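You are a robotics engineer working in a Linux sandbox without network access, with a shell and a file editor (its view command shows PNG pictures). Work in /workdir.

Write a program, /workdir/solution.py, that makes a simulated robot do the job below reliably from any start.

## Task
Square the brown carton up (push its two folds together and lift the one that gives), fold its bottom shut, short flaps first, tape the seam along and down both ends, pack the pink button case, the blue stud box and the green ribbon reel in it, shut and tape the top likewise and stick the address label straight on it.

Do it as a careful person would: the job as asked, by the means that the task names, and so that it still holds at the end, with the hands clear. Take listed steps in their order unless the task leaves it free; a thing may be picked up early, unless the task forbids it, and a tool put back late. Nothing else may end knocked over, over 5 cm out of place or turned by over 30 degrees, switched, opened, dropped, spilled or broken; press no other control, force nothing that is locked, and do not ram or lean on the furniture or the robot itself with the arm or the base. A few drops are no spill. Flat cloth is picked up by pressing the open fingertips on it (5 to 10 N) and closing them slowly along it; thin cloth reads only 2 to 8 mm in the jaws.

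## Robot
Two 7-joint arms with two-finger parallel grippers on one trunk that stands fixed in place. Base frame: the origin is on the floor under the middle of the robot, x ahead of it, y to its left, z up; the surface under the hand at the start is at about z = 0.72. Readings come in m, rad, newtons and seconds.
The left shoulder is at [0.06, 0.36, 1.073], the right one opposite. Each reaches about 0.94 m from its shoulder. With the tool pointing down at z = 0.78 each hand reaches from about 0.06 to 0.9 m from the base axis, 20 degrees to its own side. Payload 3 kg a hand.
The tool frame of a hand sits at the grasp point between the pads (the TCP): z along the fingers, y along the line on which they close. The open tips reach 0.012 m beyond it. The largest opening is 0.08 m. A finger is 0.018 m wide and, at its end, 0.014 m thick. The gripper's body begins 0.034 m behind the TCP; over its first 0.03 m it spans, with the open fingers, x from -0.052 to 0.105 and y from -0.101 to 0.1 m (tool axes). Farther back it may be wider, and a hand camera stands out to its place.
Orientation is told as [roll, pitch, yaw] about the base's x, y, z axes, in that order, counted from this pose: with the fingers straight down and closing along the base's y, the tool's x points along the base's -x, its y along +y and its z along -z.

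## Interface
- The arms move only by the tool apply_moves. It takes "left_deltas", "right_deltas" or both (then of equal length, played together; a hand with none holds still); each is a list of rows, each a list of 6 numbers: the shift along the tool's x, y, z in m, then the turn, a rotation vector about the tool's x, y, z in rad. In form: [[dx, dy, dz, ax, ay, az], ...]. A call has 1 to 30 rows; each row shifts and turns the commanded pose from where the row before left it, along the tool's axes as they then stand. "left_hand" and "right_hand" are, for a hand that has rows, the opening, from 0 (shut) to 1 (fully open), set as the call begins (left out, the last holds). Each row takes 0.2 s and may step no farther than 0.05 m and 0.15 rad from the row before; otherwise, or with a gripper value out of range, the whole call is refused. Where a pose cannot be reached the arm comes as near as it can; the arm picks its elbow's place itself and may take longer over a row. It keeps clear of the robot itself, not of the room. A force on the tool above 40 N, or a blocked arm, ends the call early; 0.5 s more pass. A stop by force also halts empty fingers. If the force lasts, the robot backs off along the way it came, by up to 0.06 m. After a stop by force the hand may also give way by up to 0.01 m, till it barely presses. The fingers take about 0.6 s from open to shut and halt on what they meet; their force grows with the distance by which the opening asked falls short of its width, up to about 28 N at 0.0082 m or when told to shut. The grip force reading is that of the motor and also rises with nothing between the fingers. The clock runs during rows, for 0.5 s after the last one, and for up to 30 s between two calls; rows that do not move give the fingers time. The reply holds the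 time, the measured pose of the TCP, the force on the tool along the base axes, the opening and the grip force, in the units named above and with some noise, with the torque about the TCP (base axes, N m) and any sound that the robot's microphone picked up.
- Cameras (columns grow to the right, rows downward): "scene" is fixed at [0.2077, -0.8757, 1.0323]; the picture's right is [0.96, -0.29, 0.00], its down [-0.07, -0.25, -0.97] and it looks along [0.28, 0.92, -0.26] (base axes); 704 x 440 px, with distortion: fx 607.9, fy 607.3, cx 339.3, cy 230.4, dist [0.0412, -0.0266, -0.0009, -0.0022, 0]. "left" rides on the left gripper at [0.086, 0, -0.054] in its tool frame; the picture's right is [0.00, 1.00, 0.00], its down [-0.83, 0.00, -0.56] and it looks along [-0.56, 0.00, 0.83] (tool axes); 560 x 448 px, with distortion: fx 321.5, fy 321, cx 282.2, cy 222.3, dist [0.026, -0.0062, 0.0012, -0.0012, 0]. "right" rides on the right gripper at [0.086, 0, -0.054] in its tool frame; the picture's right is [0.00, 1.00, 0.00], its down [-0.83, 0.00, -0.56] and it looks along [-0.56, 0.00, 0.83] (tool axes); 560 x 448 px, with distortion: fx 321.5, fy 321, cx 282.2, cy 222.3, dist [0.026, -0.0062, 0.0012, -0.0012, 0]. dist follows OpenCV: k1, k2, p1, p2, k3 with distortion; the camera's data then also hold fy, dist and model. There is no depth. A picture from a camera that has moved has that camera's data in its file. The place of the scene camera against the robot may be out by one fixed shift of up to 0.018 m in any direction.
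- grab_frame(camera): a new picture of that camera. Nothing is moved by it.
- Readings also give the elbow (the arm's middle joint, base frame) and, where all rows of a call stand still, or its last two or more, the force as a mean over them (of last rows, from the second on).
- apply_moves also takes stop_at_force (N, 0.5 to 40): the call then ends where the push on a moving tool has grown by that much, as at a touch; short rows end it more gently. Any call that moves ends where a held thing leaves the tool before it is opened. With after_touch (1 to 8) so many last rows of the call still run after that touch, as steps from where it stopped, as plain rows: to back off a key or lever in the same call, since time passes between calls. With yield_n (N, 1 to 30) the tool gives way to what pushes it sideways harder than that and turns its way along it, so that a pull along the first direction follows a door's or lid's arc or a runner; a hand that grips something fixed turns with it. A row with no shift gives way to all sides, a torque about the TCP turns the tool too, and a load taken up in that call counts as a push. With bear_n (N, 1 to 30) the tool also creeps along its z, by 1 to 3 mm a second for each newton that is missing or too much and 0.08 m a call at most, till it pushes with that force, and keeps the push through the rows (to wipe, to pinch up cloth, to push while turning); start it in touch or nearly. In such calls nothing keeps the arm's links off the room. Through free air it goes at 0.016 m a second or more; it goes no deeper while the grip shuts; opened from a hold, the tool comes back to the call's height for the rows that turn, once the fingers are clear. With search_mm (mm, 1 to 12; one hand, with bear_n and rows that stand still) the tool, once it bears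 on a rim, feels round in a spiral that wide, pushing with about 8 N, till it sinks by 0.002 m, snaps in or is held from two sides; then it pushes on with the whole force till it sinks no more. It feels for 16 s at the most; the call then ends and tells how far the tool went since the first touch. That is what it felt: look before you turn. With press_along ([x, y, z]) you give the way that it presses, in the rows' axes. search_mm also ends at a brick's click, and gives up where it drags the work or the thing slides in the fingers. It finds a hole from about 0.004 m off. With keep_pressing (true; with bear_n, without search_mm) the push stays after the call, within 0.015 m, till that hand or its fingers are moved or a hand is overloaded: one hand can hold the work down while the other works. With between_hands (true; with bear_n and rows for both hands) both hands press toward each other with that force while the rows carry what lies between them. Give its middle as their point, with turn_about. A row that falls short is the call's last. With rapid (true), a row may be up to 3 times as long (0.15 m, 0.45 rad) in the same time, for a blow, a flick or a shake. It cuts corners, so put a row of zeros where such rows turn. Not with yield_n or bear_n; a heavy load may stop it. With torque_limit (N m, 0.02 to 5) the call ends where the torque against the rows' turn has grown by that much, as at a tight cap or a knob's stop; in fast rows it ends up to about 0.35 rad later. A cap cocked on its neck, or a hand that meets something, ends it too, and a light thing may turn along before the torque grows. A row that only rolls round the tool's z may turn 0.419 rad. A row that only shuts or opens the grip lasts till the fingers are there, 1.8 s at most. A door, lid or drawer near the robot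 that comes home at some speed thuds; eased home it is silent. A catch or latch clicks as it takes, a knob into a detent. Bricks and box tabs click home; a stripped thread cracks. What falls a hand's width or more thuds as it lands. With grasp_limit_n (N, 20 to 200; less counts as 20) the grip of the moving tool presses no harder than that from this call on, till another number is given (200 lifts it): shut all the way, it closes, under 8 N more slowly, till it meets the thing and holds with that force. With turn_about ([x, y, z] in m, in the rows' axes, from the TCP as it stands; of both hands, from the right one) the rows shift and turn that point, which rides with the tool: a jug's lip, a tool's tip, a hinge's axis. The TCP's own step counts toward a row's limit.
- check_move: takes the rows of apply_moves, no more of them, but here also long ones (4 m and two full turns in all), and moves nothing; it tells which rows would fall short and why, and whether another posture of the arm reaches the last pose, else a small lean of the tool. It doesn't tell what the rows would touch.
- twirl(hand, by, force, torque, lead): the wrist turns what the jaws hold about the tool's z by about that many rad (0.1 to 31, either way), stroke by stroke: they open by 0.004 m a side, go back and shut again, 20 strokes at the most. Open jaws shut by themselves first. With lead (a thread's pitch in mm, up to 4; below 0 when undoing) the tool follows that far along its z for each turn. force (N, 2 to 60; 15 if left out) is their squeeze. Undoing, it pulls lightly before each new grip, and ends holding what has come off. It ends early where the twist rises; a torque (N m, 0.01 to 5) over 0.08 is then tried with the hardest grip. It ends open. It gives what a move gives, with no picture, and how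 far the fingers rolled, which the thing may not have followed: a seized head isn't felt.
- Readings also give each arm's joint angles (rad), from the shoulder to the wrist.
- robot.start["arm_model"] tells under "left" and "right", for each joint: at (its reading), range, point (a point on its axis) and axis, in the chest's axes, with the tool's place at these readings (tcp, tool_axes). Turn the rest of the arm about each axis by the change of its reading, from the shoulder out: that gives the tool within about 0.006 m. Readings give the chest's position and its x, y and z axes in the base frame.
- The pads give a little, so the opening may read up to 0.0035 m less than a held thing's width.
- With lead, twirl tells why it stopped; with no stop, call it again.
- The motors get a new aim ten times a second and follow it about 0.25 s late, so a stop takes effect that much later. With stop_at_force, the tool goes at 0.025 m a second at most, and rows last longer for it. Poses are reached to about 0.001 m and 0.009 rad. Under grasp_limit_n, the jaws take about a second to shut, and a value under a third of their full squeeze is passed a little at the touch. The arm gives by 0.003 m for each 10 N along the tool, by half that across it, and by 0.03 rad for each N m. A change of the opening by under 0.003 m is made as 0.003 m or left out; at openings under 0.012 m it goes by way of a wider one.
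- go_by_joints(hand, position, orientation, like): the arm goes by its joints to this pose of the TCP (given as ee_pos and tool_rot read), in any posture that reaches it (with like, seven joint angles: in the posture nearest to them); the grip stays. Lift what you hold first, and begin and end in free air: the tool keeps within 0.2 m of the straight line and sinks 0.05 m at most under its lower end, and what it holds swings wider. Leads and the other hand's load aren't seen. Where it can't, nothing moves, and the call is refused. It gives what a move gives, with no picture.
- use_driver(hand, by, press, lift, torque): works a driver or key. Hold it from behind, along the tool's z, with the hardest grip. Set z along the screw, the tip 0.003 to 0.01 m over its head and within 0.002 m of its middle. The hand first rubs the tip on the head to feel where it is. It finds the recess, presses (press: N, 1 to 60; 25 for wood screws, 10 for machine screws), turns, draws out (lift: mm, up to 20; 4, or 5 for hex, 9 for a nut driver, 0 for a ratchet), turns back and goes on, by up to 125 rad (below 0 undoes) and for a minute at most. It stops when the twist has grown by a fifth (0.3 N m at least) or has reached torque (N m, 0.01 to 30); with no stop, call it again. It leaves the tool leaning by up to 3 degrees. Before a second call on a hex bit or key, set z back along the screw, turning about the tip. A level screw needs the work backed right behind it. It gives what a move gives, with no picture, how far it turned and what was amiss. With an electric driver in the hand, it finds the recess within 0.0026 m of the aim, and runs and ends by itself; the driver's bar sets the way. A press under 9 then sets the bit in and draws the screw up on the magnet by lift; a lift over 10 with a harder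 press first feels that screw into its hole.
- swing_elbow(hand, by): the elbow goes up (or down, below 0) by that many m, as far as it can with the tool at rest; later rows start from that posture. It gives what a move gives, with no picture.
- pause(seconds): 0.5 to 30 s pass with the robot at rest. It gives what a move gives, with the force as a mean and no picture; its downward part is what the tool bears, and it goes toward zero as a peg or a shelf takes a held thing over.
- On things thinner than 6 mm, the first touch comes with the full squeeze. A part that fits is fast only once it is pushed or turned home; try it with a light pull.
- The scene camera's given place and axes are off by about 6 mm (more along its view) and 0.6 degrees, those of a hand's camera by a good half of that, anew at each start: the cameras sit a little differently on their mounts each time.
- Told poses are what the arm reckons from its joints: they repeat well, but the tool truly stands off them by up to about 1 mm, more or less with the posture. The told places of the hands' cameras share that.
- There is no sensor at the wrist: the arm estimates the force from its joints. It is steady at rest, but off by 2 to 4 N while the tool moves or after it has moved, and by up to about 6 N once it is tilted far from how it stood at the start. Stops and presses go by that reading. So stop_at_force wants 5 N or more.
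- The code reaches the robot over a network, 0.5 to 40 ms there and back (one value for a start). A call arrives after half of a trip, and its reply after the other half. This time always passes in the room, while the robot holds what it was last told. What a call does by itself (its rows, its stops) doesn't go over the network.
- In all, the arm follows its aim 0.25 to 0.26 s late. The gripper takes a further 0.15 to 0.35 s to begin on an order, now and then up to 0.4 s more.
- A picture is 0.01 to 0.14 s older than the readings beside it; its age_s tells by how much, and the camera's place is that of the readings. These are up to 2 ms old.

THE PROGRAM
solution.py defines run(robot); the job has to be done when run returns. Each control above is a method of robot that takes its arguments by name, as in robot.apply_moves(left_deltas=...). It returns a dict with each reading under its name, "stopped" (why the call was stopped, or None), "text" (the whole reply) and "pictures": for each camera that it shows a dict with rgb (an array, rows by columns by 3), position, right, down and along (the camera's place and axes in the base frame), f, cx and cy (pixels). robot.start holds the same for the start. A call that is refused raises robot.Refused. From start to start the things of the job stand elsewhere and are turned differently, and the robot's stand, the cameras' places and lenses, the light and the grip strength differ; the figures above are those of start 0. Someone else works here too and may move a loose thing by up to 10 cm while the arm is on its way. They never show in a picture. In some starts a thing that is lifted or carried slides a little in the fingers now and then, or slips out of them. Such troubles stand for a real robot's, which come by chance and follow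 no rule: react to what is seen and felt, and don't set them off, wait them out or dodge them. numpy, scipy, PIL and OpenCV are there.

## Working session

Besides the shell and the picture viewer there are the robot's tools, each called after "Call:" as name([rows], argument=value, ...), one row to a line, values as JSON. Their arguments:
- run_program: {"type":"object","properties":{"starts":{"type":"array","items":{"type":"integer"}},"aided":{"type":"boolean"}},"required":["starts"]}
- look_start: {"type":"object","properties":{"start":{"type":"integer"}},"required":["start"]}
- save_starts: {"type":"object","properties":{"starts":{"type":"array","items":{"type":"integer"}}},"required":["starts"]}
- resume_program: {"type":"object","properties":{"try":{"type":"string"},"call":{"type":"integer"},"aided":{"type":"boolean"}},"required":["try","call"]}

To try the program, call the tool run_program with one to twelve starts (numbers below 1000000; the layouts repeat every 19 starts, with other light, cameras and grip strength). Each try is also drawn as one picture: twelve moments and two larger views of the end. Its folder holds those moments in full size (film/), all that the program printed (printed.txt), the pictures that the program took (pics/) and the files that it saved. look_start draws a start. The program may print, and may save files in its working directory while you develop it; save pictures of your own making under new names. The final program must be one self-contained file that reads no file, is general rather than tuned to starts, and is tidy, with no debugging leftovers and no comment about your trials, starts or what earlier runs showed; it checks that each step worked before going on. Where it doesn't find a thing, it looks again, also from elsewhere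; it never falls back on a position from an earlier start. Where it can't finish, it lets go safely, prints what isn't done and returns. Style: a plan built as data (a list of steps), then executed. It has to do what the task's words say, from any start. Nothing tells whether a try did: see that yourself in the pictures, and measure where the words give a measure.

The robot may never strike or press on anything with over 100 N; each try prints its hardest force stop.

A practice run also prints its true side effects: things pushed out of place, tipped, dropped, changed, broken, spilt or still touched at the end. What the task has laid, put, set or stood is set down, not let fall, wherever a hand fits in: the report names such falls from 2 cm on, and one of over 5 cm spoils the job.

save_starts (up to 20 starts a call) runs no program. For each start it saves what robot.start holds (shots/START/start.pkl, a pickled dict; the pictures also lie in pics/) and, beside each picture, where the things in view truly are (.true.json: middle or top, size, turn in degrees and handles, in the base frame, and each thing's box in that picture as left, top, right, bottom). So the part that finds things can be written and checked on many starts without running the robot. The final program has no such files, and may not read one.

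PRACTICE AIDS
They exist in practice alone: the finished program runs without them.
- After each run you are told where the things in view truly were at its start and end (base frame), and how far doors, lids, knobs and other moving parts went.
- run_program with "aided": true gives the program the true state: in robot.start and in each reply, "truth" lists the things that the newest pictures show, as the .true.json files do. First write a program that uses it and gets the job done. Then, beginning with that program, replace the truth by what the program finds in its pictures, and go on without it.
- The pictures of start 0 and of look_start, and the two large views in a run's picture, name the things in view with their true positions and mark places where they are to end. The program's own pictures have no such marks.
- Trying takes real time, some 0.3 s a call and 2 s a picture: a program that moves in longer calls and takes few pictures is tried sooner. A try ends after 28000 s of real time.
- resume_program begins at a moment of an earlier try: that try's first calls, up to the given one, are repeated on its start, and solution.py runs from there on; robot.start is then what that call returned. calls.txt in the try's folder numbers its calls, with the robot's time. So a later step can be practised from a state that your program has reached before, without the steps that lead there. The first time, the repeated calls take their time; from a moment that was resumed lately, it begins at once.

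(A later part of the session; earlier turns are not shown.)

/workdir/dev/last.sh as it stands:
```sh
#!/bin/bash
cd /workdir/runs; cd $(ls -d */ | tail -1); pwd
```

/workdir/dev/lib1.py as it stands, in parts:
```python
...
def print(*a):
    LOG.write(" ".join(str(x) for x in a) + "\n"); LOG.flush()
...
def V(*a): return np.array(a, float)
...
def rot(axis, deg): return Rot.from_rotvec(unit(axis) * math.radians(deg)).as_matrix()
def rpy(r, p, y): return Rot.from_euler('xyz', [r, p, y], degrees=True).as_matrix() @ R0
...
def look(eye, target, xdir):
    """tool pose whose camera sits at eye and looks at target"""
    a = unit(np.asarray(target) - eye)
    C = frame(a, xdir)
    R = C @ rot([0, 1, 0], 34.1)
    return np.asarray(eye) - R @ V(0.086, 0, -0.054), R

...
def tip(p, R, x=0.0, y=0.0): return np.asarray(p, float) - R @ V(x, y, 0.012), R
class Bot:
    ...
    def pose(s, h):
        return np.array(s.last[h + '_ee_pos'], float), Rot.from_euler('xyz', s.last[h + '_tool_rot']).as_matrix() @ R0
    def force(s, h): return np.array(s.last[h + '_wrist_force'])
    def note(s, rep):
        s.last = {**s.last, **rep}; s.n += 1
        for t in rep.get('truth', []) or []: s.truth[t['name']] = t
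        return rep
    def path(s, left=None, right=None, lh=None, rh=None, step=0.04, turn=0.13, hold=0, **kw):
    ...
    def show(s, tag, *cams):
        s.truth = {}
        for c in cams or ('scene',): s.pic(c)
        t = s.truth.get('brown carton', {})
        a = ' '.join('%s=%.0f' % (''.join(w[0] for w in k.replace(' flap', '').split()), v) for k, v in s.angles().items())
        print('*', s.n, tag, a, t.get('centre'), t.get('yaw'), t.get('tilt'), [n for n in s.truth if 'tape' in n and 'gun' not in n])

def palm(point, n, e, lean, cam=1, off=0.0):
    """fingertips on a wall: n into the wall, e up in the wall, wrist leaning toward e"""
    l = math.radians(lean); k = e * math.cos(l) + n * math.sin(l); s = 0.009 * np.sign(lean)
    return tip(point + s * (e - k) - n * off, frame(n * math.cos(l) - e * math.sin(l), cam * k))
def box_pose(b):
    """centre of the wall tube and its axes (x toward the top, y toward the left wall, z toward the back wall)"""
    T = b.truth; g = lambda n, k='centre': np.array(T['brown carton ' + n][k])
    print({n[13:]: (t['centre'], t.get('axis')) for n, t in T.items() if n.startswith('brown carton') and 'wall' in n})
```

```bash
cd /workdir/dev; cat > e9.py <<'E'
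def run(robot):
    b = Bot(robot, (24, 83))
    c0 = V(0.364, -0.1035, 0.72 + 0.105); R0c = rot(Z, 2.2)
    def both(c, ph, off):
        R = R0c @ rot(Y, ph); e = R @ rot(Y, -45) @ Z
        return [palm(c + R @ V(0, sg * 0.1085, 0), -sg * R[:, 1], e, 20, 1, off) for sg in (1, -1)]
    def seq(L): return dict(left=[x[0] for x in L], right=[x[1] for x in L])
    up = lambda d: V(0, 0, d)
    b.quiet = True
    def st(tag):
        print(tag, b.last['t'], b.force('left'), b.force('right'), b.pose('left')[0], b.pose('right')[0]); return b.force('left')[1] - b.force('right')[1] > 14
    for ph in (10, 20, 30, 45):
        b.path(**seq([both(c0 + up(0.07) + X * ph / 1000, ph, 0)]), turn=0.05, hold=1, between_hands=True, bear_n=10)
        if not st(ph): break
    b.show(ph, 'left', 'right', 'scene')
E
cat lib1.py e9.py > ../solution.py
```

```text
(no output)
```

Call:
resume_program(try="024_start8", call=83, aided=true)

```text
start 8: the program ran to its end; ended at 88 s after 5 calls; force stops 0; side effects: carton right is still touched; carton left is still touched; carton right bottom is still touched; picture: runs/037_start8/film.png
truly, at the start (base frame, m): brown carton middle [0.363, -0.041, 0.722], turned -88.0 degrees; pink button case middle [0.306, 0.15, 0.735], turned 86.0 degrees; brown carton inside top [0.321, -0.042, 0.793], turned -88.0 degrees; blue stud box middle [0.434, 0.137, 0.736], turned -11.0 degrees; green ribbon reel middle [0.577, -0.101, 0.734], turned -7.0 degrees; address label middle [0.553, 0.198, 0.795], turned -106.0 degrees; label feeder middle [0.578, 0.191, 0.757], turned -106.0 degrees; brown carton back top flap middle [0.452, -0.177, 0.731], turned to 0.0 degrees (shut 90.0, open 0.0); leaflet middle [0.743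, -0.11, 0.853], turned -90.0 degrees; brown carton back wall middle [0.368, -0.181, 0.731], turned to 178.0 degrees (shut 90.0, open 0.0); brown carton front top flap middle [0.447, -0.038, 0.722], turned to 0.0 degrees (shut 90.0, open 0.0); brown carton left top flap middle [0.441, -0.003, 0.728], turned to 0.0 degrees (shut 90.0, open 0.0); red tape gun middle [0.467, -0.401, 0.749], turned 3.0 degrees; brown carton left wall middle [0.362, -0.006, 0.728], turned to 2.0 degrees (shut 90.0, open 0.0); brown carton back bottom flap middle [0.285, -0.184, 0.731], turned to 0.0 degrees (shut 90.0, open 0.0); brown carton front bottom flap middle [0.279, -0.044, 0.722], turned to 0.0 degrees (shut 90.0, open 0.0)
truly, at the end (base frame, m): brown carton middle [0.364, -0.067, 0.76], turned -77.0 degrees; pink button case middle [0.301, 0.167, 0.735], turned 93.0 degrees; blue stud box middle [0.436, 0.146, 0.736], turned -21.0 degrees; green ribbon reel middle [0.577, -0.101, 0.734], turned -7.0 degrees; address label middle [0.553, 0.198, 0.795], turned -106.0 degrees; brown carton right wall middle [0.407, -0.186, 0.841], turned to 66.1 degrees (shut 90.0, open 0.0); brown carton right bottom flap middle [0.331, -0.2, 0.859], turned to 1.6 degrees (shut 90.0, open 0.0); brown carton left wall middle [0.359, 0.021, 0.814], turned to 66.1 degrees (shut 90.0, open 0.0); brown carton left bottom flap middle [0.283, 0.005, 0.832], turned to -0.0 degrees (shut 90.0, open 0.0); brown carton back wall middle [0.402, -0.098, 0.895], turned to 113.9 degrees (shut 90.0, open 0.0); brown carton left top flap middle [0.436, 0.036, 0.796], turned to -0.0 degrees (shut 90.0, open 0.0); brown carton back bottom flap middle [0.322, -0.114, 0.914], turned to 0.0 degrees (shut 90.0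, open 0.0); brown carton right top flap middle [0.484, -0.17, 0.823], turned to -0.0 degrees (shut 90.0, open 0.0); brown carton back top flap middle [0.482, -0.082, 0.876], turned to 0.0 degrees (shut 90.0, open 0.0); brown carton front bottom flap middle [0.284, -0.083, 0.779], turned to 0.1 degrees (shut 90.0, open 0.0); brown carton front top flap middle [0.445, -0.051, 0.742], turned to 1.6 degrees (shut 90.0, open 0.0)
truly, parts that move: brown carton back top flap turns from 90 (shut) to 0 (open) degrees: 0 at the start, 0 to 0 on the way, 0 at the end; brown carton back wall turns from 90 (shut) to 0 (open) degrees: 178 at the start, 90.8 to 178 on the way, 113.9 at the end; brown carton front top flap turns from 90 (shut) to 0 (open) degrees: 0 at the start, 0 to 1.6 on the way, 1.6 at the end; brown carton left top flap turns from 90 (shut) to 0 (open) degrees: 0 at the start, 0 to 0 on the way, -0 at the end; brown carton left wall turns from 90 (shut) to 0 (open) degrees: 2 at the start, 2 to 89.2 on the way, 66.1 at the end; brown carton back bottom flap turns from 90 (shut) to 0 (open) degrees: 0 at the start, 0 to 0 on the way, 0 at the end; brown carton front bottom flap turns from 90 (shut) to 0 (open) degrees: 0 at the start, 0 to 0.1 on the way, 0.1 at the end; brown carton right wall turns from 90 (shut) to 0 (open) degrees: 89.2 at the start, 66.1 to 89.2 on the way, 66.1 at the end
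```

```bash
cd /workdir; cat $(bash dev/last.sh)/log.txt | head -24 | cut -c1-300
```

```text
10 86.0 [2.  6.5 1.6] [ 2.6 -8.7  3.1] [0.3676 0.0198 0.8972] [ 0.3767 -0.226   0.8983]
20 87.5 [ 2.3  3.5 -0.7] [ 4.  -7.1  2.1] [0.3764 0.0139 0.8997] [ 0.3864 -0.2215  0.8991]
* 88 20 bb=0 bt=0 bw=114 fb=0 ft=2 lb=-0 lt=-0 lw=66 rb=2 rt=-0 rw=66 [0.364, -0.067, 0.76] -77.0 15 []
```

```bash
cd /workdir/dev; cat > e9.py <<'E'
def run(robot):
    b = Bot(robot, (24, 63))
    c0 = V(0.364, -0.1035, 0.7935); R0c = rot(Z, 2.2)
    g = V(-0.025, 0, 0.027)
    def both(c, ph, off):
        R = R0c @ rot(Y, ph); e = R @ rot(Y, -25) @ Z
        return [palm(c + R @ (g + V(0, sg * 0.1085, 0)), -sg * R[:, 1], e, 12, 1, off) for sg in (1, -1)]
    def seq(L): return dict(left=[x[0] for x in L], right=[x[1] for x in L])
    up = lambda d: V(0, 0, d)
    def st(tag):
        print(tag, b.last['t'], b.force('left'), b.force('right')); return b.force('left')[1] - b.force('right')[1] > 14
    def mv(c, ph, off=-0.006, **kw): b.path(**seq([both(c, ph, off)]), **kw)
    def ctr(ph, h): return c0 + up(0.118 * math.sin(math.radians(ph)) + 0.0735 * math.cos(math.radians(ph)) - 0.0735 + h) + X * 0.07 * ph / 90
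    b.path(**seq([both(c0, 0, 0.015)]), lh=0.5, rh=0.5, hold=2)
    mv(c0, 0, step=0.003, hold=1); st('squeeze'); b.show(0, 'left', 'right', 'scene')
    b.path(**seq([both(ctr(ph, 0.012), ph, -0.006) for ph in range(0, 91, 5)]), step=0.01, turn=0.07, hold=1); st('turned')
    b.show(90, 'left', 'right', 'scene')
    mv(ctr(90, 0), 90, step=0.003, hold=1); mv(ctr(90, 0), 90, 0.02, step=0.003); b.show('free', 'left', 'right', 'scene'); box_pose(b)
E
cat lib1.py e9.py > ../solution.py
```

```text
(no output)
```

Call:
resume_program(try="024_start8", call=63, aided=true)

```text
start 8: the program ran to its end; ended at 93 s after 15 calls; force stops 0; side effects: order label feed is still touched; picture: runs/038_start8/film.png
truly, at the start (base frame, m): brown carton middle [0.363, -0.041, 0.722], turned -88.0 degrees; pink button case middle [0.306, 0.15, 0.735], turned 86.0 degrees; brown carton inside top [0.321, -0.042, 0.793], turned -88.0 degrees; blue stud box middle [0.434, 0.137, 0.736], turned -11.0 degrees; green ribbon reel middle [0.577, -0.101, 0.734], turned -7.0 degrees; address label middle [0.553, 0.198, 0.795], turned -106.0 degrees; label feeder middle [0.578, 0.191, 0.757], turned -106.0 degrees; brown carton back top flap middle [0.452, -0.177, 0.731], turned to 0.0 degrees (shut 90.0, open 0.0); leaflet middle [0.743, -0.11, 0.853], turned -90.0 degrees; brown carton back wall middle [0.368, -0.181, 0.731], turned to 178.0 degrees (shut 90.0, open 0.0); brown carton front top flap middle [0.447, -0.038, 0.722], turned to 0.0 degrees (shut 90.0, open 0.0); brown carton left top flap middle [0.441, -0.003, 0.728], turned to 0.0 degrees (shut 90.0, open 0.0); red tape gun middle [0.467, -0.401, 0.749], turned 3.0 degrees; brown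 carton left wall middle [0.362, -0.006, 0.728], turned to 2.0 degrees (shut 90.0, open 0.0); brown carton back bottom flap middle [0.285, -0.184, 0.731], turned to 0.0 degrees (shut 90.0, open 0.0); brown carton front bottom flap middle [0.279, -0.044, 0.722], turned to 0.0 degrees (shut 90.0, open 0.0)
truly, at the end (base frame, m): brown carton middle [0.363, -0.104, 0.839], turned -88.0 degrees; pink button case middle [0.301, 0.167, 0.735], turned 93.0 degrees; brown carton inside top [0.435, -0.101, 0.881], turned -88.0 degrees; blue stud box middle [0.436, 0.146, 0.736], turned -21.0 degrees; green ribbon reel middle [0.577, -0.101, 0.734], turned -7.0 degrees; address label middle [0.553, 0.205, 0.795], turned -109.0 degrees; brown carton left wall middle [0.431, 0.004, 0.839], turned to 88.7 degrees (shut 90.0, open 0.0); brown carton right wall middle [0.44, -0.209, 0.839], turned to 88.7 degrees (shut 90.0, open 0.0); brown carton left bottom flap middle [0.431, 0.003, 0.919], turned to 1.5 degrees (shut 90.0, open 0.0); brown carton right bottom flap middle [0.439, -0.208, 0.919], turned to 1.5 degrees (shut 90.0, open 0.0); brown carton left top flap middle [0.431, 0.004, 0.759], turned to -0.0 degrees (shut 90.0, open 0.0); brown carton right top flap middle [0.439, -0.209, 0.759], turned to -0.0 degrees (shut 90.0, open 0.0); brown carton back wall middle [0.507, -0.101, 0.839], turned to 91.3 degrees (shut 90.0, open 0.0); brown carton back bottom flap middle [0.507, -0.101, 0.923], turned to 0.0 degrees (shut 90.0, open 0.0); brown carton front bottom flap middle [0.363, -0.104, 0.923], turned to 0.1 degrees (shut 90.0, open 0.0); brown carton back top flap middle [0.507, -0.101, 0.755], turned to -0.4 degrees (shut 90.0, open 0.0)
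truly, parts that move: brown carton back top flap turns from 90 (shut) to 0 (open) degrees: 0 at the start, -0.4 to 0.3 on the way, -0.4 at the end; brown carton back wall turns from 90 (shut) to 0 (open) degrees: 178 at the start, 90.9 to 178 on the way, 91.3 at the end; brown carton front top flap turns from 90 (shut) to 0 (open) degrees: 0 at the start, 0 to 1.7 on the way, 1.7 at the end; brown carton left top flap turns from 90 (shut) to 0 (open) degrees: 0 at the start, 0 to 0 on the way, -0 at the end; brown carton left wall turns from 90 (shut) to 0 (open) degrees: 2 at the start, 2 to 89.1 on the way, 88.7 at the end; brown carton back bottom flap turns from 90 (shut) to 0 (open) degrees: 0 at the start, 0 to 0 on the way, 0 at the end; brown carton front bottom flap turns from 90 (shut) to 0 (open) degrees: 0 at the start, 0 to 0.1 on the way, 0.1 at the end; brown carton right wall turns from 90 (shut) to 0 (open) degrees: 86.3 at the start, 86.3 to 89.1 on the way, 88.7 at the end
```

```bash
cd /workdir; cat $(bash dev/last.sh)/log.txt | head -34 | cut -c1-300
```

```text
  [64] l p=0.334 0.033 0.823 e=1.0 0.3 0.4 0.5d F=4.0 -3.2 1.4 g=0.0402
  [64] r p=0.344 -0.241 0.822 e=0.6 0.3 -0.5 0.1d F=2.7 1.1 2.8 g=0.0402
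  [65] l p=0.334 0.018 0.823 e=0.1 6.4 -0.2 0.5d F=1.2 11.6 4.1 g=0.0402
  [65] r p=0.344 -0.227 0.823 e=1.8 -6.0 -0.4 0.4d F=4.8 -12.9 3.2 g=0.0402
squeeze 80.1 [ 1.2 11.6  4.1] [  4.8 -12.9   3.2]
* 68 0 bb=0 bt=0 bw=92 fb=0 ft=0 lb=2 lt=-0 lw=88 rb=0 rt=-0 rw=88 [0.365, -0.098, 0.722] -87.0 0 []
  [70] l p=0.461 0.020 0.875 e=1.5 6.1 -1.1 0.2d F=3.5 7.7 -0.2 g=0.0402
  [70] r p=0.470 -0.224 0.875 e=1.9 -6.0 -1.0 0.6d F=4.0 -9.1 0.8 g=0.0402
turned 89.0 [ 3.5  7.7 -0.2] [ 4.  -9.1  0.8]
* 73 90 bb=0 bt=0 bw=91 fb=0 ft=0 lb=2 lt=-0 lw=89 rb=2 rt=-0 rw=89 [0.364, -0.104, 0.846] -88.0 89 []
  [74] l p=0.461 0.020 0.866 e=2.0 5.9 2.1 0.3d F=0.6 11.2 7.8 g=0.0402
  [74] r p=0.471 -0.224 0.866 e=2.7 -6.0 1.8 0.7d F=4.6 -10.4 12.7 g=0.039
  [75] l p=0.455 0.033 0.866 e=-2.9 -6.2 1.8 1.2d F=-1.0 -15.5 6.4 g=0.0402
  [75] r p=0.469 -0.244 0.863 e=-0.3 -0.1 -0.8 0.4d F=2.9 4.4 1.7 g=0.0402
* 78 free bb=0 bt=-0 bw=91 fb=0 lb=2 lt=-0 lw=89 rb=2 rt=-0 rw=89 [0.363, -0.104, 0.839] -88.0 90 []
{'left wall': ([0.431, 0.004, 0.839], [0.0, 0.0, 1.0]), 'right wall': ([0.44, -0.209, 0.839], [0.0, 0.0, 1.0]), 'back wall': ([0.507, -0.101, 0.839], [0.0, 0.0, 1.0])}
```

```bash
cd /workdir/dev; cat > e13.py <<'E'
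def run(robot):
    b = Bot(robot, (38, 78)); b.quiet = True
    c = V(0.435, -0.1025, 0.887); Rc = rot(Z, 2.2)
    b.path(left=[(V(0.42, 0.04, 0.90), b.cmd['left'][1]), (V(0.44, 0.08, 1.02), b.cmd['left'][1])], right=[(V(0.47, -0.28, 1.0), b.cmd['right'][1])])
    b.path(left=[look(V(0.45, 0.14, 1.08), c, V(0, -1, 1))], right=[(V(0.44, -0.29, 1.02), rpy(0, 0, 0))], lh=1, rh=1)
    def S(sg, u, w): return tip(c + Rc @ V(0, sg * (0.105 - u), w), Rc @ rpy(0, 0, 0), 0, -sg * 0.055)
    def at(sg, a, r):
        t = math.radians(a); return S(sg, r * math.sin(t) - 0.0035 * math.cos(t) + (0.015 if a > 90 else 0), r * math.cos(t) + 0.0035 * math.sin(t))
    b.path(right=[S(-1, -0.015, 0.09), S(-1, -0.015, 0.05)])
    b.path(right=[at(-1, a, 0.05) for a in (0, 15, 30, 45)], step=0.008, hold=1); b.show(45, 'left')
    b.path(right=[at(-1, a, 0.05) for a in (30, 15, 0)], step=0.008, hold=1); b.show('rel', 'left')
    b.path(right=[at(-1, a, r) for a, r in ((15, .05), (30, .05), (45, .045), (60, .04), (75, .035), (90, .035))], step=0.008, hold=1); b.show(90, 'left')
    b.path(right=[at(-1, 30, 0.05)], step=0.008, hold=1); b.show('rel', 'left')
    for a in (110, 125, 135, 145):
        b.path(right=[at(-1, 90, 0.035), at(-1, a, 0.025)], step=0.005, hold=1); b.show(a, 'left'); print(b.force('right'))
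        b.path(right=[S(-1, 0.035, 0.035)], step=0.008, hold=1); b.show('rel', 'left')
    b.show('end', 'left', 'scene')
E
cat lib1.py e13.py > ../solution.py
```

```text
(no output)
```

Call:
resume_program(try="038_start8", call=78, aided=true)

```text
start 8: the program ran to its end; ended at 125 s after 29 calls; force stops 4, the hardest at 53 N; side effects: none; picture: runs/039_start8/film.png
truly, at the start (base frame, m): brown carton middle [0.363, -0.041, 0.722], turned -88.0 degrees; pink button case middle [0.306, 0.15, 0.735], turned 86.0 degrees; brown carton inside top [0.321, -0.042, 0.793], turned -88.0 degrees; blue stud box middle [0.434, 0.137, 0.736], turned -11.0 degrees; green ribbon reel middle [0.577, -0.101, 0.734], turned -7.0 degrees; address label middle [0.553, 0.198, 0.795], turned -106.0 degrees; label feeder middle [0.578, 0.191, 0.757], turned -106.0 degrees; brown carton back top flap middle [0.452, -0.177, 0.731], turned to 0.0 degrees (shut 90.0, open 0.0); leaflet middle [0.743, -0.11, 0.853], turned -90.0 degrees; brown carton back wall middle [0.368, -0.181, 0.731], turned to 178.0 degrees (shut 90.0, open 0.0); brown carton front top flap middle [0.447, -0.038, 0.722], turned to 0.0 degrees (shut 90.0, open 0.0); brown carton left top flap middle [0.441, -0.003, 0.728], turned to 0.0 degrees (shut 90.0, open 0.0); red tape gun middle [0.467, -0.401, 0.749], turned 3.0 degrees; brown carton left wall middle [0.362, -0.006, 0.728], turned to 2.0 degrees (shut 90.0, open 0.0); brown carton back bottom flap middle [0.285, -0.184, 0.731], turned to 0.0 degrees (shut 90.0, open 0.0); brown carton front bottom flap middle [0.279, -0.044, 0.722], turned to 0.0 degrees (shut 90.0, open 0.0)
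truly, at the end (base frame, m): brown carton middle [0.372, -0.038, 0.839], turned -86.0 degrees; pink button case middle [0.301, 0.167, 0.735], turned 93.0 degrees; brown carton inside top [0.443, -0.032, 0.881], turned -86.0 degrees; blue stud box middle [0.436, 0.146, 0.736], turned -21.0 degrees; green ribbon reel middle [0.577, -0.101, 0.734], turned -7.0 degrees; address label middle [0.553, 0.206, 0.795], turned -110.0 degrees; brown carton right bottom flap middle [0.45, -0.155, 0.919], turned to 0.9 degrees (shut 90.0, open 0.0); brown carton left bottom flap middle [0.435, 0.057, 0.919], turned to 1.3 degrees (shut 90.0, open 0.0); brown carton right wall middle [0.45, -0.156, 0.839], turned to 76.1 degrees (shut 90.0, open 0.0); brown carton left wall middle [0.435, 0.057, 0.839], turned to 76.1 degrees (shut 90.0, open 0.0); brown carton front bottom flap middle [0.372, -0.038, 0.923], turned to 0.1 degrees (shut 90.0, open 0.0); brown carton back bottom flap middle [0.513, -0.061, 0.923], turned to 0.0 degrees (shut 90.0, open 0.0); brown carton right top flap middle [0.449, -0.156, 0.759], turned to -0.0 degrees (shut 90.0, open 0.0); brown carton back wall middle [0.513, -0.061, 0.839], turned to 103.9 degrees (shut 90.0, open 0.0); brown carton left top flap middle [0.435, 0.057, 0.759], turned to -0.0 degrees (shut 90.0, open 0.0); brown carton back top flap middle [0.513, -0.061, 0.755], turned to 1.1 degrees (shut 90.0, open 0.0)
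truly, parts that move: brown carton back top flap turns from 90 (shut) to 0 (open) degrees: 0 at the start, -0.4 to 3 on the way, 1.1 at the end; brown carton back wall turns from 90 (shut) to 0 (open) degrees: 178 at the start, 90.9 to 178 on the way, 103.9 at the end; brown carton front top flap turns from 90 (shut) to 0 (open) degrees: 0 at the start, 0 to 1.2 on the way, 1.2 at the end; brown carton left top flap turns from 90 (shut) to 0 (open) degrees: 0 at the start, 0 to 0 on the way, -0 at the end; brown carton left wall turns from 90 (shut) to 0 (open) degrees: 2 at the start, 2 to 89.1 on the way, 76.1 at the end; brown carton back bottom flap turns from 90 (shut) to 0 (open) degrees: 0 at the start, 0 to 0 on the way, 0 at the end; brown carton front bottom flap turns from 90 (shut) to 0 (open) degrees: 0 at the start, 0 to 0.1 on the way, 0.1 at the end; brown carton right wall turns from 90 (shut) to 0 (open) degrees: 86.3 at the start, 76.1 to 89.1 on the way, 76.1 at the end
```

```bash
cd /workdir; cat $(bash dev/last.sh)/log.txt | head -34 | cut -c1-300
```

```text
* 83 45 bb=0 bt=-0 bw=104 fb=0 lb=1 lt=-0 lw=76 rb=4 rt=-0 rw=76 [0.365, -0.045, 0.839] -89.0 90 []
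* 85 rel bb=0 bw=104 fb=0 lb=1 lt=-0 lw=76 rb=1 rt=-0 rw=76 [0.365, -0.045, 0.839] -88.0 90 []
  [86] r p=0.446 -0.225 0.915 e=5.8 2.4 13.0 3.9d F=0.2 -2.6 32.5 g=0.0784
* 87 90 bb=0 bt=3 bw=104 fb=0 lb=1 lt=-0 lw=76 rb=3 rt=-0 rw=76 [0.37, -0.04, 0.839] -88.0 90 []
* 89 rel bb=0 bw=104 fb=0 lb=1 lt=-0 lw=76 rb=-0 rt=-0 rw=76 [0.368, -0.041, 0.839] -88.0 90 []
  STOP 90 stopped in row 11 (right hand): the force on the tool passed its limit at 50 N (the readin
* 91 110 bb=0 bt=1 bw=104 fb=0 lb=1 lt=-0 lw=76 rb=1 rt=-0 rw=76 [0.371, -0.036, 0.839] -87.0 90 []
[ 0.9 -1.8  3.4]
* 93 rel bb=0 bt=1 bw=104 fb=0 lb=1 lt=-0 lw=76 rb=1 rt=-0 rw=76 [0.37, -0.036, 0.839] -87.0 90 []
  STOP 94 stopped in row 9 (right hand): the force on the tool passed its limit at 46 N (the reading
* 95 125 bb=0 bt=1 bw=104 fb=0 lb=1 lt=-0 lw=76 rb=1 rt=-0 rw=76 [0.372, -0.036, 0.839] -86.0 90 []
[1.8 0.1 0.4]
* 97 rel bb=0 bt=1 bw=104 fb=0 lb=1 lt=-0 lw=76 rb=0 rt=-0 rw=76 [0.371, -0.036, 0.839] -86.0 90 []
  STOP 98 stopped in row 9 (right hand): the force on the tool passed its limit at 53 N (the reading
* 99 135 bb=0 bt=1 bw=104 fb=0 lb=1 lt=-0 lw=76 rb=1 rt=-0 rw=76 [0.371, -0.036, 0.839] -86.0 90 []
[ 2.3 -0.2  0.2]
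* 101 rel bb=0 bt=1 bw=104 fb=0 lb=1 lt=-0 lw=76 rb=1 rt=-0 rw=76 [0.371, -0.036, 0.839] -86.0 90 []
  STOP 102 stopped in row 9 (right hand): the force on the tool passed its limit at 46 N (the reading
* 103 145 bb=0 bt=1 bw=104 fb=0 lb=1 lt=-0 lw=76 rb=1 rt=-0 rw=76 [0.372, -0.038, 0.839] -86.0 90 []
[ 0.7 -0.7  2.5]
* 105 rel bb=0 bt=1 bw=104 fb=0 lb=1 lt=-0 lw=76 rb=1 rt=-0 rw=76 [0.372, -0.038, 0.839] -86.0 90 []
* 107 end bb=0 bt=1 bw=104 fb=0 lb=1 lt=-0 lw=76 rb=1 rt=-0 rw=76 [0.372, -0.038, 0.839] -86.0 90 []
```

```bash
cd /workdir/dev; cat > e13.py <<'E'
def run(robot):
    b = Bot(robot, (38, 78)); b.quiet = True
    c = V(0.435, -0.1025, 0.887); Rc = rot(Z, 2.2)
    b.path(left=[(V(0.42, 0.04, 0.90), b.cmd['left'][1]), (V(0.44, 0.08, 1.02), b.cmd['left'][1])], right=[(V(0.47, -0.28, 1.0), b.cmd['right'][1])])
    b.path(left=[(V(0.44, 0.08, 1.02), rpy(0, 0, 0))], right=[(V(0.44, -0.29, 1.02), rpy(0, 0, 0))], lh=1, rh=1)
    def S(sg, u, w): return tip(c + Rc @ V(0, sg * (0.105 - u), w), Rc @ rpy(0, 0, 0), 0, -sg * 0.055)
    def at(a, r):
        t = math.radians(a); return (r * math.sin(t) - 0.0035 * math.cos(t) + (0.015 if a > 90 else 0), r * math.cos(t) + 0.0035 * math.sin(t))
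    def go(L, tag=None, **kw):
        b.path(left=[S(1, *x) for x in L], right=[S(-1, *x) for x in L], **kw)
        if tag: print(b.force('left'), b.force('right')); b.show(tag, 'left', 'right')
    go([(-0.015, 0.09), (-0.015, 0.05)], 'start', hold=1)
    go([at(a, 0.05) for a in (0, 10)], '10', step=0.008, hold=1)
    go([at(a, 0.05) for a in (30, 45)], '45', step=0.008, hold=1)
    go([at(a, 0.05) for a in (30, 15, 0)], 'rel', step=0.008, hold=1)
    go([at(a, r) for a, r in ((15, .05), (30, .05), (45, .045), (60, .04), (75, .035), (90, .035))], '90', step=0.008, hold=1)
    go([at(30, 0.05)], 'rel', step=0.008, hold=1)
    for a in (110, 125, 140):
        go([at(90, 0.035), at(a, 0.025)], a, step=0.005, hold=1)
        go([(0.035, 0.035)], 'rel', step=0.008, hold=1)
    b.show('end', 'scene')
E
cat lib1.py e13.py > ../solution.py
```

```text
(no output)
```

Call:
resume_program(try="038_start8", call=78, aided=true)

```text
start 8: the program ran to its end; ended at 127 s after 39 calls; force stops 0; side effects: none; picture: runs/040_start8/film.png
truly, at the start (base frame, m): brown carton middle [0.363, -0.041, 0.722], turned -88.0 degrees; pink button case middle [0.306, 0.15, 0.735], turned 86.0 degrees; brown carton inside top [0.321, -0.042, 0.793], turned -88.0 degrees; blue stud box middle [0.434, 0.137, 0.736], turned -11.0 degrees; green ribbon reel middle [0.577, -0.101, 0.734], turned -7.0 degrees; address label middle [0.553, 0.198, 0.795], turned -106.0 degrees; label feeder middle [0.578, 0.191, 0.757], turned -106.0 degrees; brown carton back top flap middle [0.452, -0.177, 0.731], turned to 0.0 degrees (shut 90.0, open 0.0); leaflet middle [0.743, -0.11, 0.853], turned -90.0 degrees; brown carton back wall middle [0.368, -0.181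, 0.731], turned to 178.0 degrees (shut 90.0, open 0.0); brown carton front top flap middle [0.447, -0.038, 0.722], turned to 0.0 degrees (shut 90.0, open 0.0); brown carton left top flap middle [0.441, -0.003, 0.728], turned to 0.0 degrees (shut 90.0, open 0.0); red tape gun middle [0.467, -0.401, 0.749], turned 3.0 degrees; brown carton left wall middle [0.362, -0.006, 0.728], turned to 2.0 degrees (shut 90.0, open 0.0); brown carton back bottom flap middle [0.285, -0.184, 0.731], turned to 0.0 degrees (shut 90.0, open 0.0); brown carton front bottom flap middle [0.279, -0.044, 0.722], turned to 0.0 degrees (shut 90.0, open 0.0)
truly, at the end (base frame, m): brown carton middle [0.362, -0.104, 0.839], turned -87.0 degrees; pink button case middle [0.301, 0.167, 0.735], turned 93.0 degrees; blue stud box middle [0.436, 0.146, 0.736], turned -21.0 degrees; green ribbon reel middle [0.577, -0.101, 0.734], turned -7.0 degrees; address label middle [0.553, 0.206, 0.795], turned -110.0 degrees; brown carton right bottom flap middle [0.438, -0.178, 0.899], turned to 62.9 degrees (shut 90.0, open 0.0); brown carton left bottom flap middle [0.43, -0.027, 0.9], turned to 61.4 degrees (shut 90.0, open 0.0); brown carton right wall middle [0.439, -0.209, 0.839], turned to 88.6 degrees (shut 90.0, open 0.0); brown carton left wall middle [0.43, 0.004, 0.839], turned to 88.6 degrees (shut 90.0, open 0.0); brown carton back bottom flap middle [0.506, -0.101, 0.923], turned to 0.0 degrees (shut 90.0, open 0.0); brown carton front bottom flap middle [0.363, -0.104, 0.923], turned to 0.1 degrees (shut 90.0, open 0.0); brown carton back wall middle [0.506, -0.101, 0.839], turned to 91.4 degrees (shut 90.0, open 0.0); brown carton left top flap middle [0.43, 0.004, 0.759], turned to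 -0.0 degrees (shut 90.0, open 0.0); brown carton right top flap middle [0.439, -0.209, 0.759], turned to -0.0 degrees (shut 90.0, open 0.0); brown carton back top flap middle [0.506, -0.101, 0.755], turned to 0.6 degrees (shut 90.0, open 0.0); brown carton front top flap middle [0.363, -0.104, 0.755], turned to 1.2 degrees (shut 90.0, open 0.0)
truly, parts that move: brown carton back top flap turns from 90 (shut) to 0 (open) degrees: 0 at the start, -0.4 to 1 on the way, 0.6 at the end; brown carton back wall turns from 90 (shut) to 0 (open) degrees: 178 at the start, 91.1 to 178 on the way, 91.4 at the end; brown carton front top flap turns from 90 (shut) to 0 (open) degrees: 0 at the start, 0 to 1.7 on the way, 1.2 at the end; brown carton left top flap turns from 90 (shut) to 0 (open) degrees: 0 at the start, 0 to 0 on the way, -0 at the end; brown carton left wall turns from 90 (shut) to 0 (open) degrees: 2 at the start, 2 to 88.9 on the way, 88.6 at the end; brown carton back bottom flap turns from 90 (shut) to 0 (open) degrees: 0 at the start, 0 to 0 on the way, 0 at the end; brown carton front bottom flap turns from 90 (shut) to 0 (open) degrees: 0 at the start, 0 to 0.1 on the way, 0.1 at the end; brown carton right wall turns from 90 (shut) to 0 (open) degrees: 88.7 at the start, 88.5 to 88.9 on the way, 88.6 at the end
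```

```bash
cd /workdir; cat $(bash dev/last.sh)/log.txt | head -44 | cut -c1-300
```

```text
[ 1.2 -4.4 -0.8] [ 1.6  0.4 -0.5]
* 83 start bb=0 bw=91 fb=0 ft=2 lb=2 lt=-0 lw=89 rb=2 rt=-0 rw=89 [0.363, -0.104, 0.839] -88.0 90 []
[0.6 1.1 1.1] [ 0.1 -3.6 -0.6]
* 86 10 bb=0 bw=92 fb=0 ft=1 lb=8 lt=-0 lw=88 rb=8 rt=-0 rw=88 [0.363, -0.104, 0.839] -87.0 90 []
[-0.4  2.2  0.1] [ 0.8 -4.9  0.7]
* 89 45 bb=0 bw=91 fb=0 ft=1 lb=41 lt=-0 lw=89 rb=41 rt=-0 rw=89 [0.363, -0.104, 0.839] -88.0 90 []
[ 0.8 -1.6 -1.4] [ 1.1  0.4 -0.4]
* 92 rel bb=0 bw=91 fb=0 ft=1 lb=18 lt=-0 lw=89 rb=18 rt=-0 rw=89 [0.363, -0.104, 0.839] -88.0 90 []
  [93] l p=0.431 0.019 0.905 e=0.8 -2.9 2.7 0.8d F=0.2 -6.3 3.9 g=0.08
  [93] r p=0.441 -0.224 0.904 e=1.0 3.4 1.9 0.5d F=1.4 2.1 5.6 g=0.08
[ 0.2 -6.3  3.9] [1.4 2.1 5.6]
* 95 90 bb=0 bw=91 fb=0 ft=1 lb=78 lt=-0 lw=89 rb=79 rt=-0 rw=89 [0.364, -0.104, 0.839] -88.0 90 []
[ 1.5 -4.1  0.2] [ 0.5 -0.9 -1. ]
* 98 rel bb=0 bw=91 fb=0 ft=1 lb=38 lt=-0 lw=89 rb=39 rt=-0 rw=89 [0.363, -0.104, 0.839] -88.0 90 []
[ 1.2 -0.1  4.3] [-0.2 -4.3  7.2]
* 101 110 bb=0 bw=91 fb=0 ft=1 lb=93 lt=-0 lw=89 rb=92 rt=-0 rw=89 [0.363, -0.104, 0.839] -88.0 90 []
[ 1.5 -2.3 -0.4] [ 0.8  0.4 -0.5]
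* 104 rel bb=0 bw=91 fb=0 ft=1 lb=47 lt=-0 lw=89 rb=46 rt=-0 rw=89 [0.363, -0.104, 0.839] -88.0 90 []
[ 0.  -0.9  5.3] [ 0.7 -2.2  7.7]
* 107 125 bb=0 bt=1 bw=91 fb=0 ft=1 lb=107 lt=-0 lw=89 rb=106 rt=-0 rw=89 [0.363, -0.104, 0.839] -88.0 90 []
[ 0.7 -3.3 -1.4] [0.7 0.7 0.3]
* 110 rel bb=0 bt=0 bw=91 fb=0 ft=1 lb=54 lt=-0 lw=89 rb=54 rt=-0 rw=89 [0.362, -0.104, 0.839] -88.0 90 []
[ 0.  -3.9  8.1] [0.  1.1 7.6]
* 113 140 bb=0 bt=1 bw=91 fb=0 ft=1 lb=121 lt=-0 lw=89 rb=123 rt=-0 rw=89 [0.363, -0.104, 0.839] -88.0 90 []
[ 1.3 -3.4 -2.1] [ 0.8 -1.4  0. ]
* 116 rel bb=0 bt=1 bw=91 fb=0 ft=1 lb=61 lt=-0 lw=89 rb=63 rt=-0 rw=89 [0.362, -0.104, 0.839] -87.0 90 []
* 117 end bb=0 bt=1 bw=91 fb=0 ft=1 lb=61 lt=-0 lw=89 rb=63 rt=-0 rw=89 [0.362, -0.104, 0.839] -87.0 90 []
```

```bash
cd /workdir/dev; cat > e13.py <<'E'
def run(robot):
    b = Bot(robot, (40, 113)); b.quiet = True
    c = V(0.435, -0.1025, 0.883); Rc = rot(Z, 2.2)
    def S(sg, u, w): return tip(c + Rc @ V(0, sg * (0.105 - u), w), Rc @ rpy(0, 0, 0), 0, -sg * 0.055)
    def go(L, tag=None, **kw):
        b.path(left=[S(1, *x) for x in L], right=[S(-1, *x) for x in L], **kw)
        if tag: print(b.force('left'), b.force('right')); b.show(tag, 'left', 'right')
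    b.note(robot.pause(seconds=25))
    go([(0.035, 0.04)], 'rel', step=0.008, hold=1)
    go([(0.032, -0.015), (0.028, -0.022)], 'deep', step=0.005, hold=1)
    go([(0.035, 0.04)], 'rel', step=0.008, hold=1)
    go([(0.0, 0.13)])
    def Lg(sg, u, w, tilt=25):
        R = Rc @ rot(Y, sg * tilt) @ rpy(0, 0, 0 if sg < 0 else 180)
        return tip(c + Rc @ V(sg * (0.0735 - u), 0, w + 0.004), R, -0.009)
    def at(a, r):
        t = math.radians(a); return (r * math.sin(t), r * math.cos(t))
    def gl(L, tag=None, **kw):
        b.path(left=[Lg(-1, *x) for x in L], right=[Lg(1, *x) for x in L], **kw)
        if tag: print(b.force('left'), b.force('right')); b.show(tag, 'left', 'right', 'scene')
    b.path(left=[(V(0.38, 0.1, 1.05), rpy(0, 0, 0))], right=[(V(0.5, -0.25, 1.05), rpy(0, 0, 90)), (V(0.55, -0.2, 1.05), rpy(0, 0, 170)), Lg(1, -0.03, 0.11)])
    b.path(left=[Lg(-1, -0.03, 0.11)])
    gl([(-0.012, 0.055)], 'start', hold=1)
    gl([at(a, 0.05) for a in (0, 15)], 15, step=0.006, hold=1)
    gl([at(a, 0.05) for a in (30, 45)], 45, step=0.006, hold=1)
    gl([at(a, 0.045) for a in (60, 75, 90)], 90, step=0.006, hold=1)
    gl([at(a, 0.045) for a in (75, 60, 45, 30, 15)], 'rel', step=0.008, hold=1)
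E
cat lib1.py e13.py > ../solution.py
```

```text
(no output)
```

Call:
resume_program(try="040_start8", call=113, aided=true)

```text
start 8: the program ran to its end; ended at 175 s after 33 calls; force stops 3, the hardest at 49 N; side effects: carton back bottom is still touched; carton front bottom is still touched; picture: runs/041_start8/film.png
truly, at the start (base frame, m): brown carton middle [0.363, -0.041, 0.722], turned -88.0 degrees; pink button case middle [0.306, 0.15, 0.735], turned 86.0 degrees; brown carton inside top [0.321, -0.042, 0.793], turned -88.0 degrees; blue stud box middle [0.434, 0.137, 0.736], turned -11.0 degrees; green ribbon reel middle [0.577, -0.101, 0.734], turned -7.0 degrees; address label middle [0.553, 0.198, 0.795], turned -106.0 degrees; label feeder middle [0.578, 0.191, 0.757], turned -106.0 degrees; brown carton back top flap middle [0.452, -0.177, 0.731], turned to 0.0 degrees (shut 90.0, open 0.0); leaflet middle [0.743, -0.11, 0.853], turned -90.0 degrees; brown carton back wall middle [0.368, -0.181, 0.731], turned to 178.0 degrees (shut 90.0, open 0.0); brown carton front top flap middle [0.447, -0.038, 0.722], turned to 0.0 degrees (shut 90.0, open 0.0); brown carton left top flap middle [0.441, -0.003, 0.728], turned to 0.0 degrees (shut 90.0, open 0.0); red tape gun middle [0.467, -0.401, 0.749], turned 3.0 degrees; brown carton left wall middle [0.362, -0.006, 0.728], turned to 2.0 degrees (shut 90.0, open 0.0); brown carton back bottom flap middle [0.285, -0.184, 0.731], turned to 0.0 degrees (shut 90.0, open 0.0); brown carton front bottom flap middle [0.279, -0.044, 0.722], turned to 0.0 degrees (shut 90.0, open 0.0)
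truly, at the end (base frame, m): brown carton middle [0.364, -0.104, 0.839], turned -88.0 degrees; pink button case middle [0.301, 0.167, 0.735], turned 93.0 degrees; brown carton inside top [0.436, -0.101, 0.881], turned -88.0 degrees; blue stud box middle [0.436, 0.146, 0.736], turned -21.0 degrees; green ribbon reel middle [0.577, -0.101, 0.734], turned -7.0 degrees; address label middle [0.553, 0.206, 0.795], turned -110.0 degrees; brown carton front bottom flap middle [0.372, -0.104, 0.922], turned to 13.7 degrees (shut 90.0, open 0.0); brown carton back bottom flap middle [0.498, -0.099, 0.921], turned to 15.8 degrees (shut 90.0, open 0.0); brown carton back wall middle [0.508, -0.099, 0.839], turned to 90.2 degrees (shut 90.0, open 0.0); brown carton right bottom flap middle [0.438, -0.173, 0.89], turned to 79.6 degrees (shut 90.0, open 0.0); brown carton left bottom flap middle [0.433, -0.03, 0.89], turned to 79.7 degrees (shut 90.0, open 0.0); brown carton right wall middle [0.44, -0.208, 0.839], turned to 89.8 degrees (shut 90.0, open 0.0); brown carton left wall middle [0.432, 0.005, 0.839], turned to 89.8 degrees (shut 90.0, open 0.0); brown carton front top flap middle [0.364, -0.104, 0.755], turned to 0.7 degrees (shut 90.0, open 0.0); brown carton back top flap middle [0.507, -0.099, 0.755], turned to 1.1 degrees (shut 90.0, open 0.0); brown carton right top flap middle [0.439, -0.208, 0.759], turned to -0.0 degrees (shut 90.0, open 0.0)
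truly, parts that move: brown carton back top flap turns from 90 (shut) to 0 (open) degrees: 0 at the start, -0.4 to 1.4 on the way, 1.1 at the end; brown carton back wall turns from 90 (shut) to 0 (open) degrees: 178 at the start, 90.1 to 178 on the way, 90.2 at the end; brown carton front top flap turns from 90 (shut) to 0 (open) degrees: 0 at the start, 0 to 1.1 on the way, 0.7 at the end; brown carton left top flap turns from 90 (shut) to 0 (open) degrees: 0 at the start, 0 to 0 on the way, -0 at the end; brown carton left wall turns from 90 (shut) to 0 (open) degrees: 2 at the start, 2 to 89.9 on the way, 89.8 at the end; brown carton back bottom flap turns from 90 (shut) to 0 (open) degrees: 0 at the start, 0 to 16.6 on the way, 15.8 at the end; brown carton front bottom flap turns from 90 (shut) to 0 (open) degrees: 0 at the start, 0 to 16.7 on the way, 13.7 at the end; brown carton right wall turns from 90 (shut) to 0 (open) degrees: 88.7 at the start, 88.5 to 89.9 on the way, 89.8 at the end
```

```bash
cd /workdir; cat $(bash dev/last.sh)/log.txt | head -44 | cut -c1-300
```

```text
[ 1.  -3.4 -3.2] [ 1.1 -0.3 -0.2]
* 117 rel bb=0 bt=1 bw=91 fb=0 ft=1 lb=74 lt=-0 lw=89 rb=74 rt=-0 rw=89 [0.362, -0.104, 0.839] -87.0 90 []
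[-0.1 -5.4  4.4] [2.  3.1 4.7]
* 120 deep bb=0 bt=1 bw=91 fb=0 ft=1 lb=146 lt=-0 lw=89 rb=145 rt=-0 rw=89 [0.362, -0.104, 0.839] -88.0 90 []
[ 3.  -3.6 -2.2] [ 0.8 -1.9 -0.7]
* 123 rel bb=0 bt=1 bw=91 fb=0 ft=1 lb=80 lt=-0 lw=89 rb=80 rt=-0 rw=89 [0.362, -0.104, 0.839] -87.0 90 []
[ 0.3 -2.2  0.3] [ 1.2  2.6 -0.5]
* 130 start bb=0 bt=1 bw=91 fb=0 ft=1 lb=80 lt=-0 lw=89 rb=80 rt=-0 rw=89 [0.362, -0.104, 0.839] -87.0 90 []
[-6.  -3.6  1. ] [8.  2.7 0.8]
* 134 15 bb=12 bt=1 bw=91 fb=12 ft=1 lb=80 lw=89 rb=80 rt=-0 rw=89 [0.363, -0.103, 0.839] -88.0 90 []
  STOP 135 stopped in row 7 (right hand): the force on the tool passed its limit at 46 N (the reading
[-4.4 -3.3  0.8] [8.3 3.  1. ]
* 138 45 bb=17 bt=1 bw=90 fb=17 ft=0 lb=80 lw=90 rb=80 rt=-0 rw=90 [0.364, -0.104, 0.839] -88.0 90 []
  STOP 139 stopped in row 6 (right hand): the force on the tool passed its limit at 49 N (the reading
[-4.7 -2.5  3. ] [8.3 1.9 2. ]
* 142 90 bb=16 bt=1 bw=90 fb=15 ft=1 lb=80 lw=90 rb=80 rt=-0 rw=90 [0.364, -0.104, 0.839] -88.0 90 []
  STOP 143 stopped in row 4 (right hand): the force on the tool passed its limit at 49 N (the reading
[-6.2 -4.6  2. ] [8.4 2.2 0.8]
* 146 rel bb=16 bt=1 bw=90 fb=14 ft=1 lb=80 lw=90 rb=80 rt=-0 rw=90 [0.364, -0.104, 0.839] -88.0 90 []
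```

```bash
cd /workdir/dev; cat > e13.py <<'E'
def run(robot):
    b = Bot(robot, (40, 113)); b.quiet = True
    c = V(0.435, -0.1025, 0.883); Rc = rot(Z, 2.2)
    def S(sg, u, w): return tip(c + Rc @ V(0, sg * (0.105 - u), w), Rc @ rpy(0, 0, 0), 0, -sg * 0.055)
    def go(L, tag=None, **kw):
        b.path(left=[S(1, *x) for x in L], right=[S(-1, *x) for x in L], **kw)
        if tag: b.show((tag, b.last['t']), 'left')
    for T in (3, 6, 12, 24, 60, 120):
        go([(0.035, 0.0), (0.032, -0.025)], 'deep', step=0.01)
        for k in range(math.ceil(T / 30)): b.note(robot.pause(seconds=min(T, 30)))
        go([(0.04, 0.0), (0.04, 0.035)], 'rel', step=0.012, hold=1)
    b.note(robot.pause(seconds=30)); b.show('later', 'left')
E
cat lib1.py e13.py > ../solution.py
```

```text
(no output)
```

Call:
resume_program(try="040_start8", call=113, aided=true)

```text
start 8: the program ran to its end; ended at 408 s after 36 calls; force stops 0; side effects: none; picture: runs/042_start8/film.png
truly, at the start (base frame, m): brown carton middle [0.363, -0.041, 0.722], turned -88.0 degrees; pink button case middle [0.306, 0.15, 0.735], turned 86.0 degrees; brown carton inside top [0.321, -0.042, 0.793], turned -88.0 degrees; blue stud box middle [0.434, 0.137, 0.736], turned -11.0 degrees; green ribbon reel middle [0.577, -0.101, 0.734], turned -7.0 degrees; address label middle [0.553, 0.198, 0.795], turned -106.0 degrees; label feeder middle [0.578, 0.191, 0.757], turned -106.0 degrees; brown carton back top flap middle [0.452, -0.177, 0.731], turned to 0.0 degrees (shut 90.0, open 0.0); leaflet middle [0.743, -0.11, 0.853], turned -90.0 degrees; brown carton back wall middle [0.368, -0.181, 0.731], turned to 178.0 degrees (shut 90.0, open 0.0); brown carton front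 top flap middle [0.447, -0.038, 0.722], turned to 0.0 degrees (shut 90.0, open 0.0); brown carton left top flap middle [0.441, -0.003, 0.728], turned to 0.0 degrees (shut 90.0, open 0.0); red tape gun middle [0.467, -0.401, 0.749], turned 3.0 degrees; brown carton left wall middle [0.362, -0.006, 0.728], turned to 2.0 degrees (shut 90.0, open 0.0); brown carton back bottom flap middle [0.285, -0.184, 0.731], turned to 0.0 degrees (shut 90.0, open 0.0); brown carton front bottom flap middle [0.279, -0.044, 0.722], turned to 0.0 degrees (shut 90.0, open 0.0)
truly, at the end (base frame, m): brown carton middle [0.362, -0.104, 0.839], turned -87.0 degrees; pink button case middle [0.301, 0.167, 0.735], turned 93.0 degrees; brown carton inside top [0.433, -0.099, 0.881], turned -87.0 degrees; blue stud box middle [0.436, 0.146, 0.736], turned -21.0 degrees; green ribbon reel middle [0.577, -0.101, 0.734], turned -7.0 degrees; address label middle [0.553, 0.206, 0.795], turned -110.0 degrees; brown carton left bottom flap middle [0.428, -0.03, 0.886], turned to 86.1 degrees (shut 90.0, open 0.0); brown carton right bottom flap middle [0.439, -0.172, 0.885], turned to 87.8 degrees (shut 90.0, open 0.0); brown carton left wall middle [0.427, 0.005, 0.839], turned to 88.2 degrees (shut 90.0, open 0.0); brown carton right wall middle [0.44, -0.208, 0.839], turned to 88.2 degrees (shut 90.0, open 0.0); brown carton back bottom flap middle [0.505, -0.099, 0.923], turned to 0.0 degrees (shut 90.0, open 0.0); brown carton front bottom flap middle [0.362, -0.104, 0.923], turned to 0.1 degrees (shut 90.0, open 0.0); brown carton back wall middle [0.505, -0.099, 0.839], turned to 91.8 degrees (shut 90.0, open 0.0); brown carton left top flap middle [0.427, 0.005, 0.759], turned to -0.0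 degrees (shut 90.0, open 0.0); brown carton right top flap middle [0.44, -0.208, 0.759], turned to -0.0 degrees (shut 90.0, open 0.0); brown carton back top flap middle [0.505, -0.099, 0.755], turned to 0.8 degrees (shut 90.0, open 0.0)
truly, parts that move: brown carton back top flap turns from 90 (shut) to 0 (open) degrees: 0 at the start, 0 to 1.1 on the way, 0.8 at the end; brown carton back wall turns from 90 (shut) to 0 (open) degrees: 178 at the start, 91.1 to 178 on the way, 91.8 at the end; brown carton front top flap turns from 90 (shut) to 0 (open) degrees: 0 at the start, 0 to 1.1 on the way, 0.8 at the end; brown carton left top flap turns from 90 (shut) to 0 (open) degrees: 0 at the start, 0 to 0 on the way, -0 at the end; brown carton left wall turns from 90 (shut) to 0 (open) degrees: 2 at the start, 2 to 88.9 on the way, 88.2 at the end; brown carton back bottom flap turns from 90 (shut) to 0 (open) degrees: 0 at the start, 0 to 0 on the way, 0 at the end; brown carton front bottom flap turns from 90 (shut) to 0 (open) degrees: 0 at the start, 0 to 0.1 on the way, 0.1 at the end; brown carton right wall turns from 90 (shut) to 0 (open) degrees: 88.7 at the start, 88.2 to 88.9 on the way, 88.2 at the end
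```

```bash
cd /workdir; cat $(bash dev/last.sh)/log.txt | head -44 | sed 's/bb=.*lb/lb/; s/ lt=.*//'
```

```text
* 115 ('deep', 126.0) bt=1 bw=91 fb=0 ft=1 lb=143
* 118 ('rel', 131.5) lb=82
* 120 ('deep', 133.4) bt=1 bw=91 fb=0 ft=1 lb=143
* 123 ('rel', 141.8) lb=86
* 125 ('deep', 143.8) bt=1 bw=91 fb=0 ft=1 lb=143
* 128 ('rel', 158.2) lb=86
* 130 ('deep', 160.2) bt=1 bw=92 fb=0 ft=1 lb=142
* 133 ('rel', 186.6) lb=86
* 135 ('deep', 188.5) bt=1 bw=92 fb=0 ft=1 lb=142
* 139 ('rel', 251.5) lb=86
  [140] r p=0.440 -0.227 0.870 e=-0.1 3.1 0.1 0.5d F=0.7 2.8 3.2 g=0.08
* 141 ('deep', 253.4) bt=1 bw=92 fb=0 ft=1 lb=142
* 147 ('rel', 377.4) lb=86
* 149 later lb=86
```

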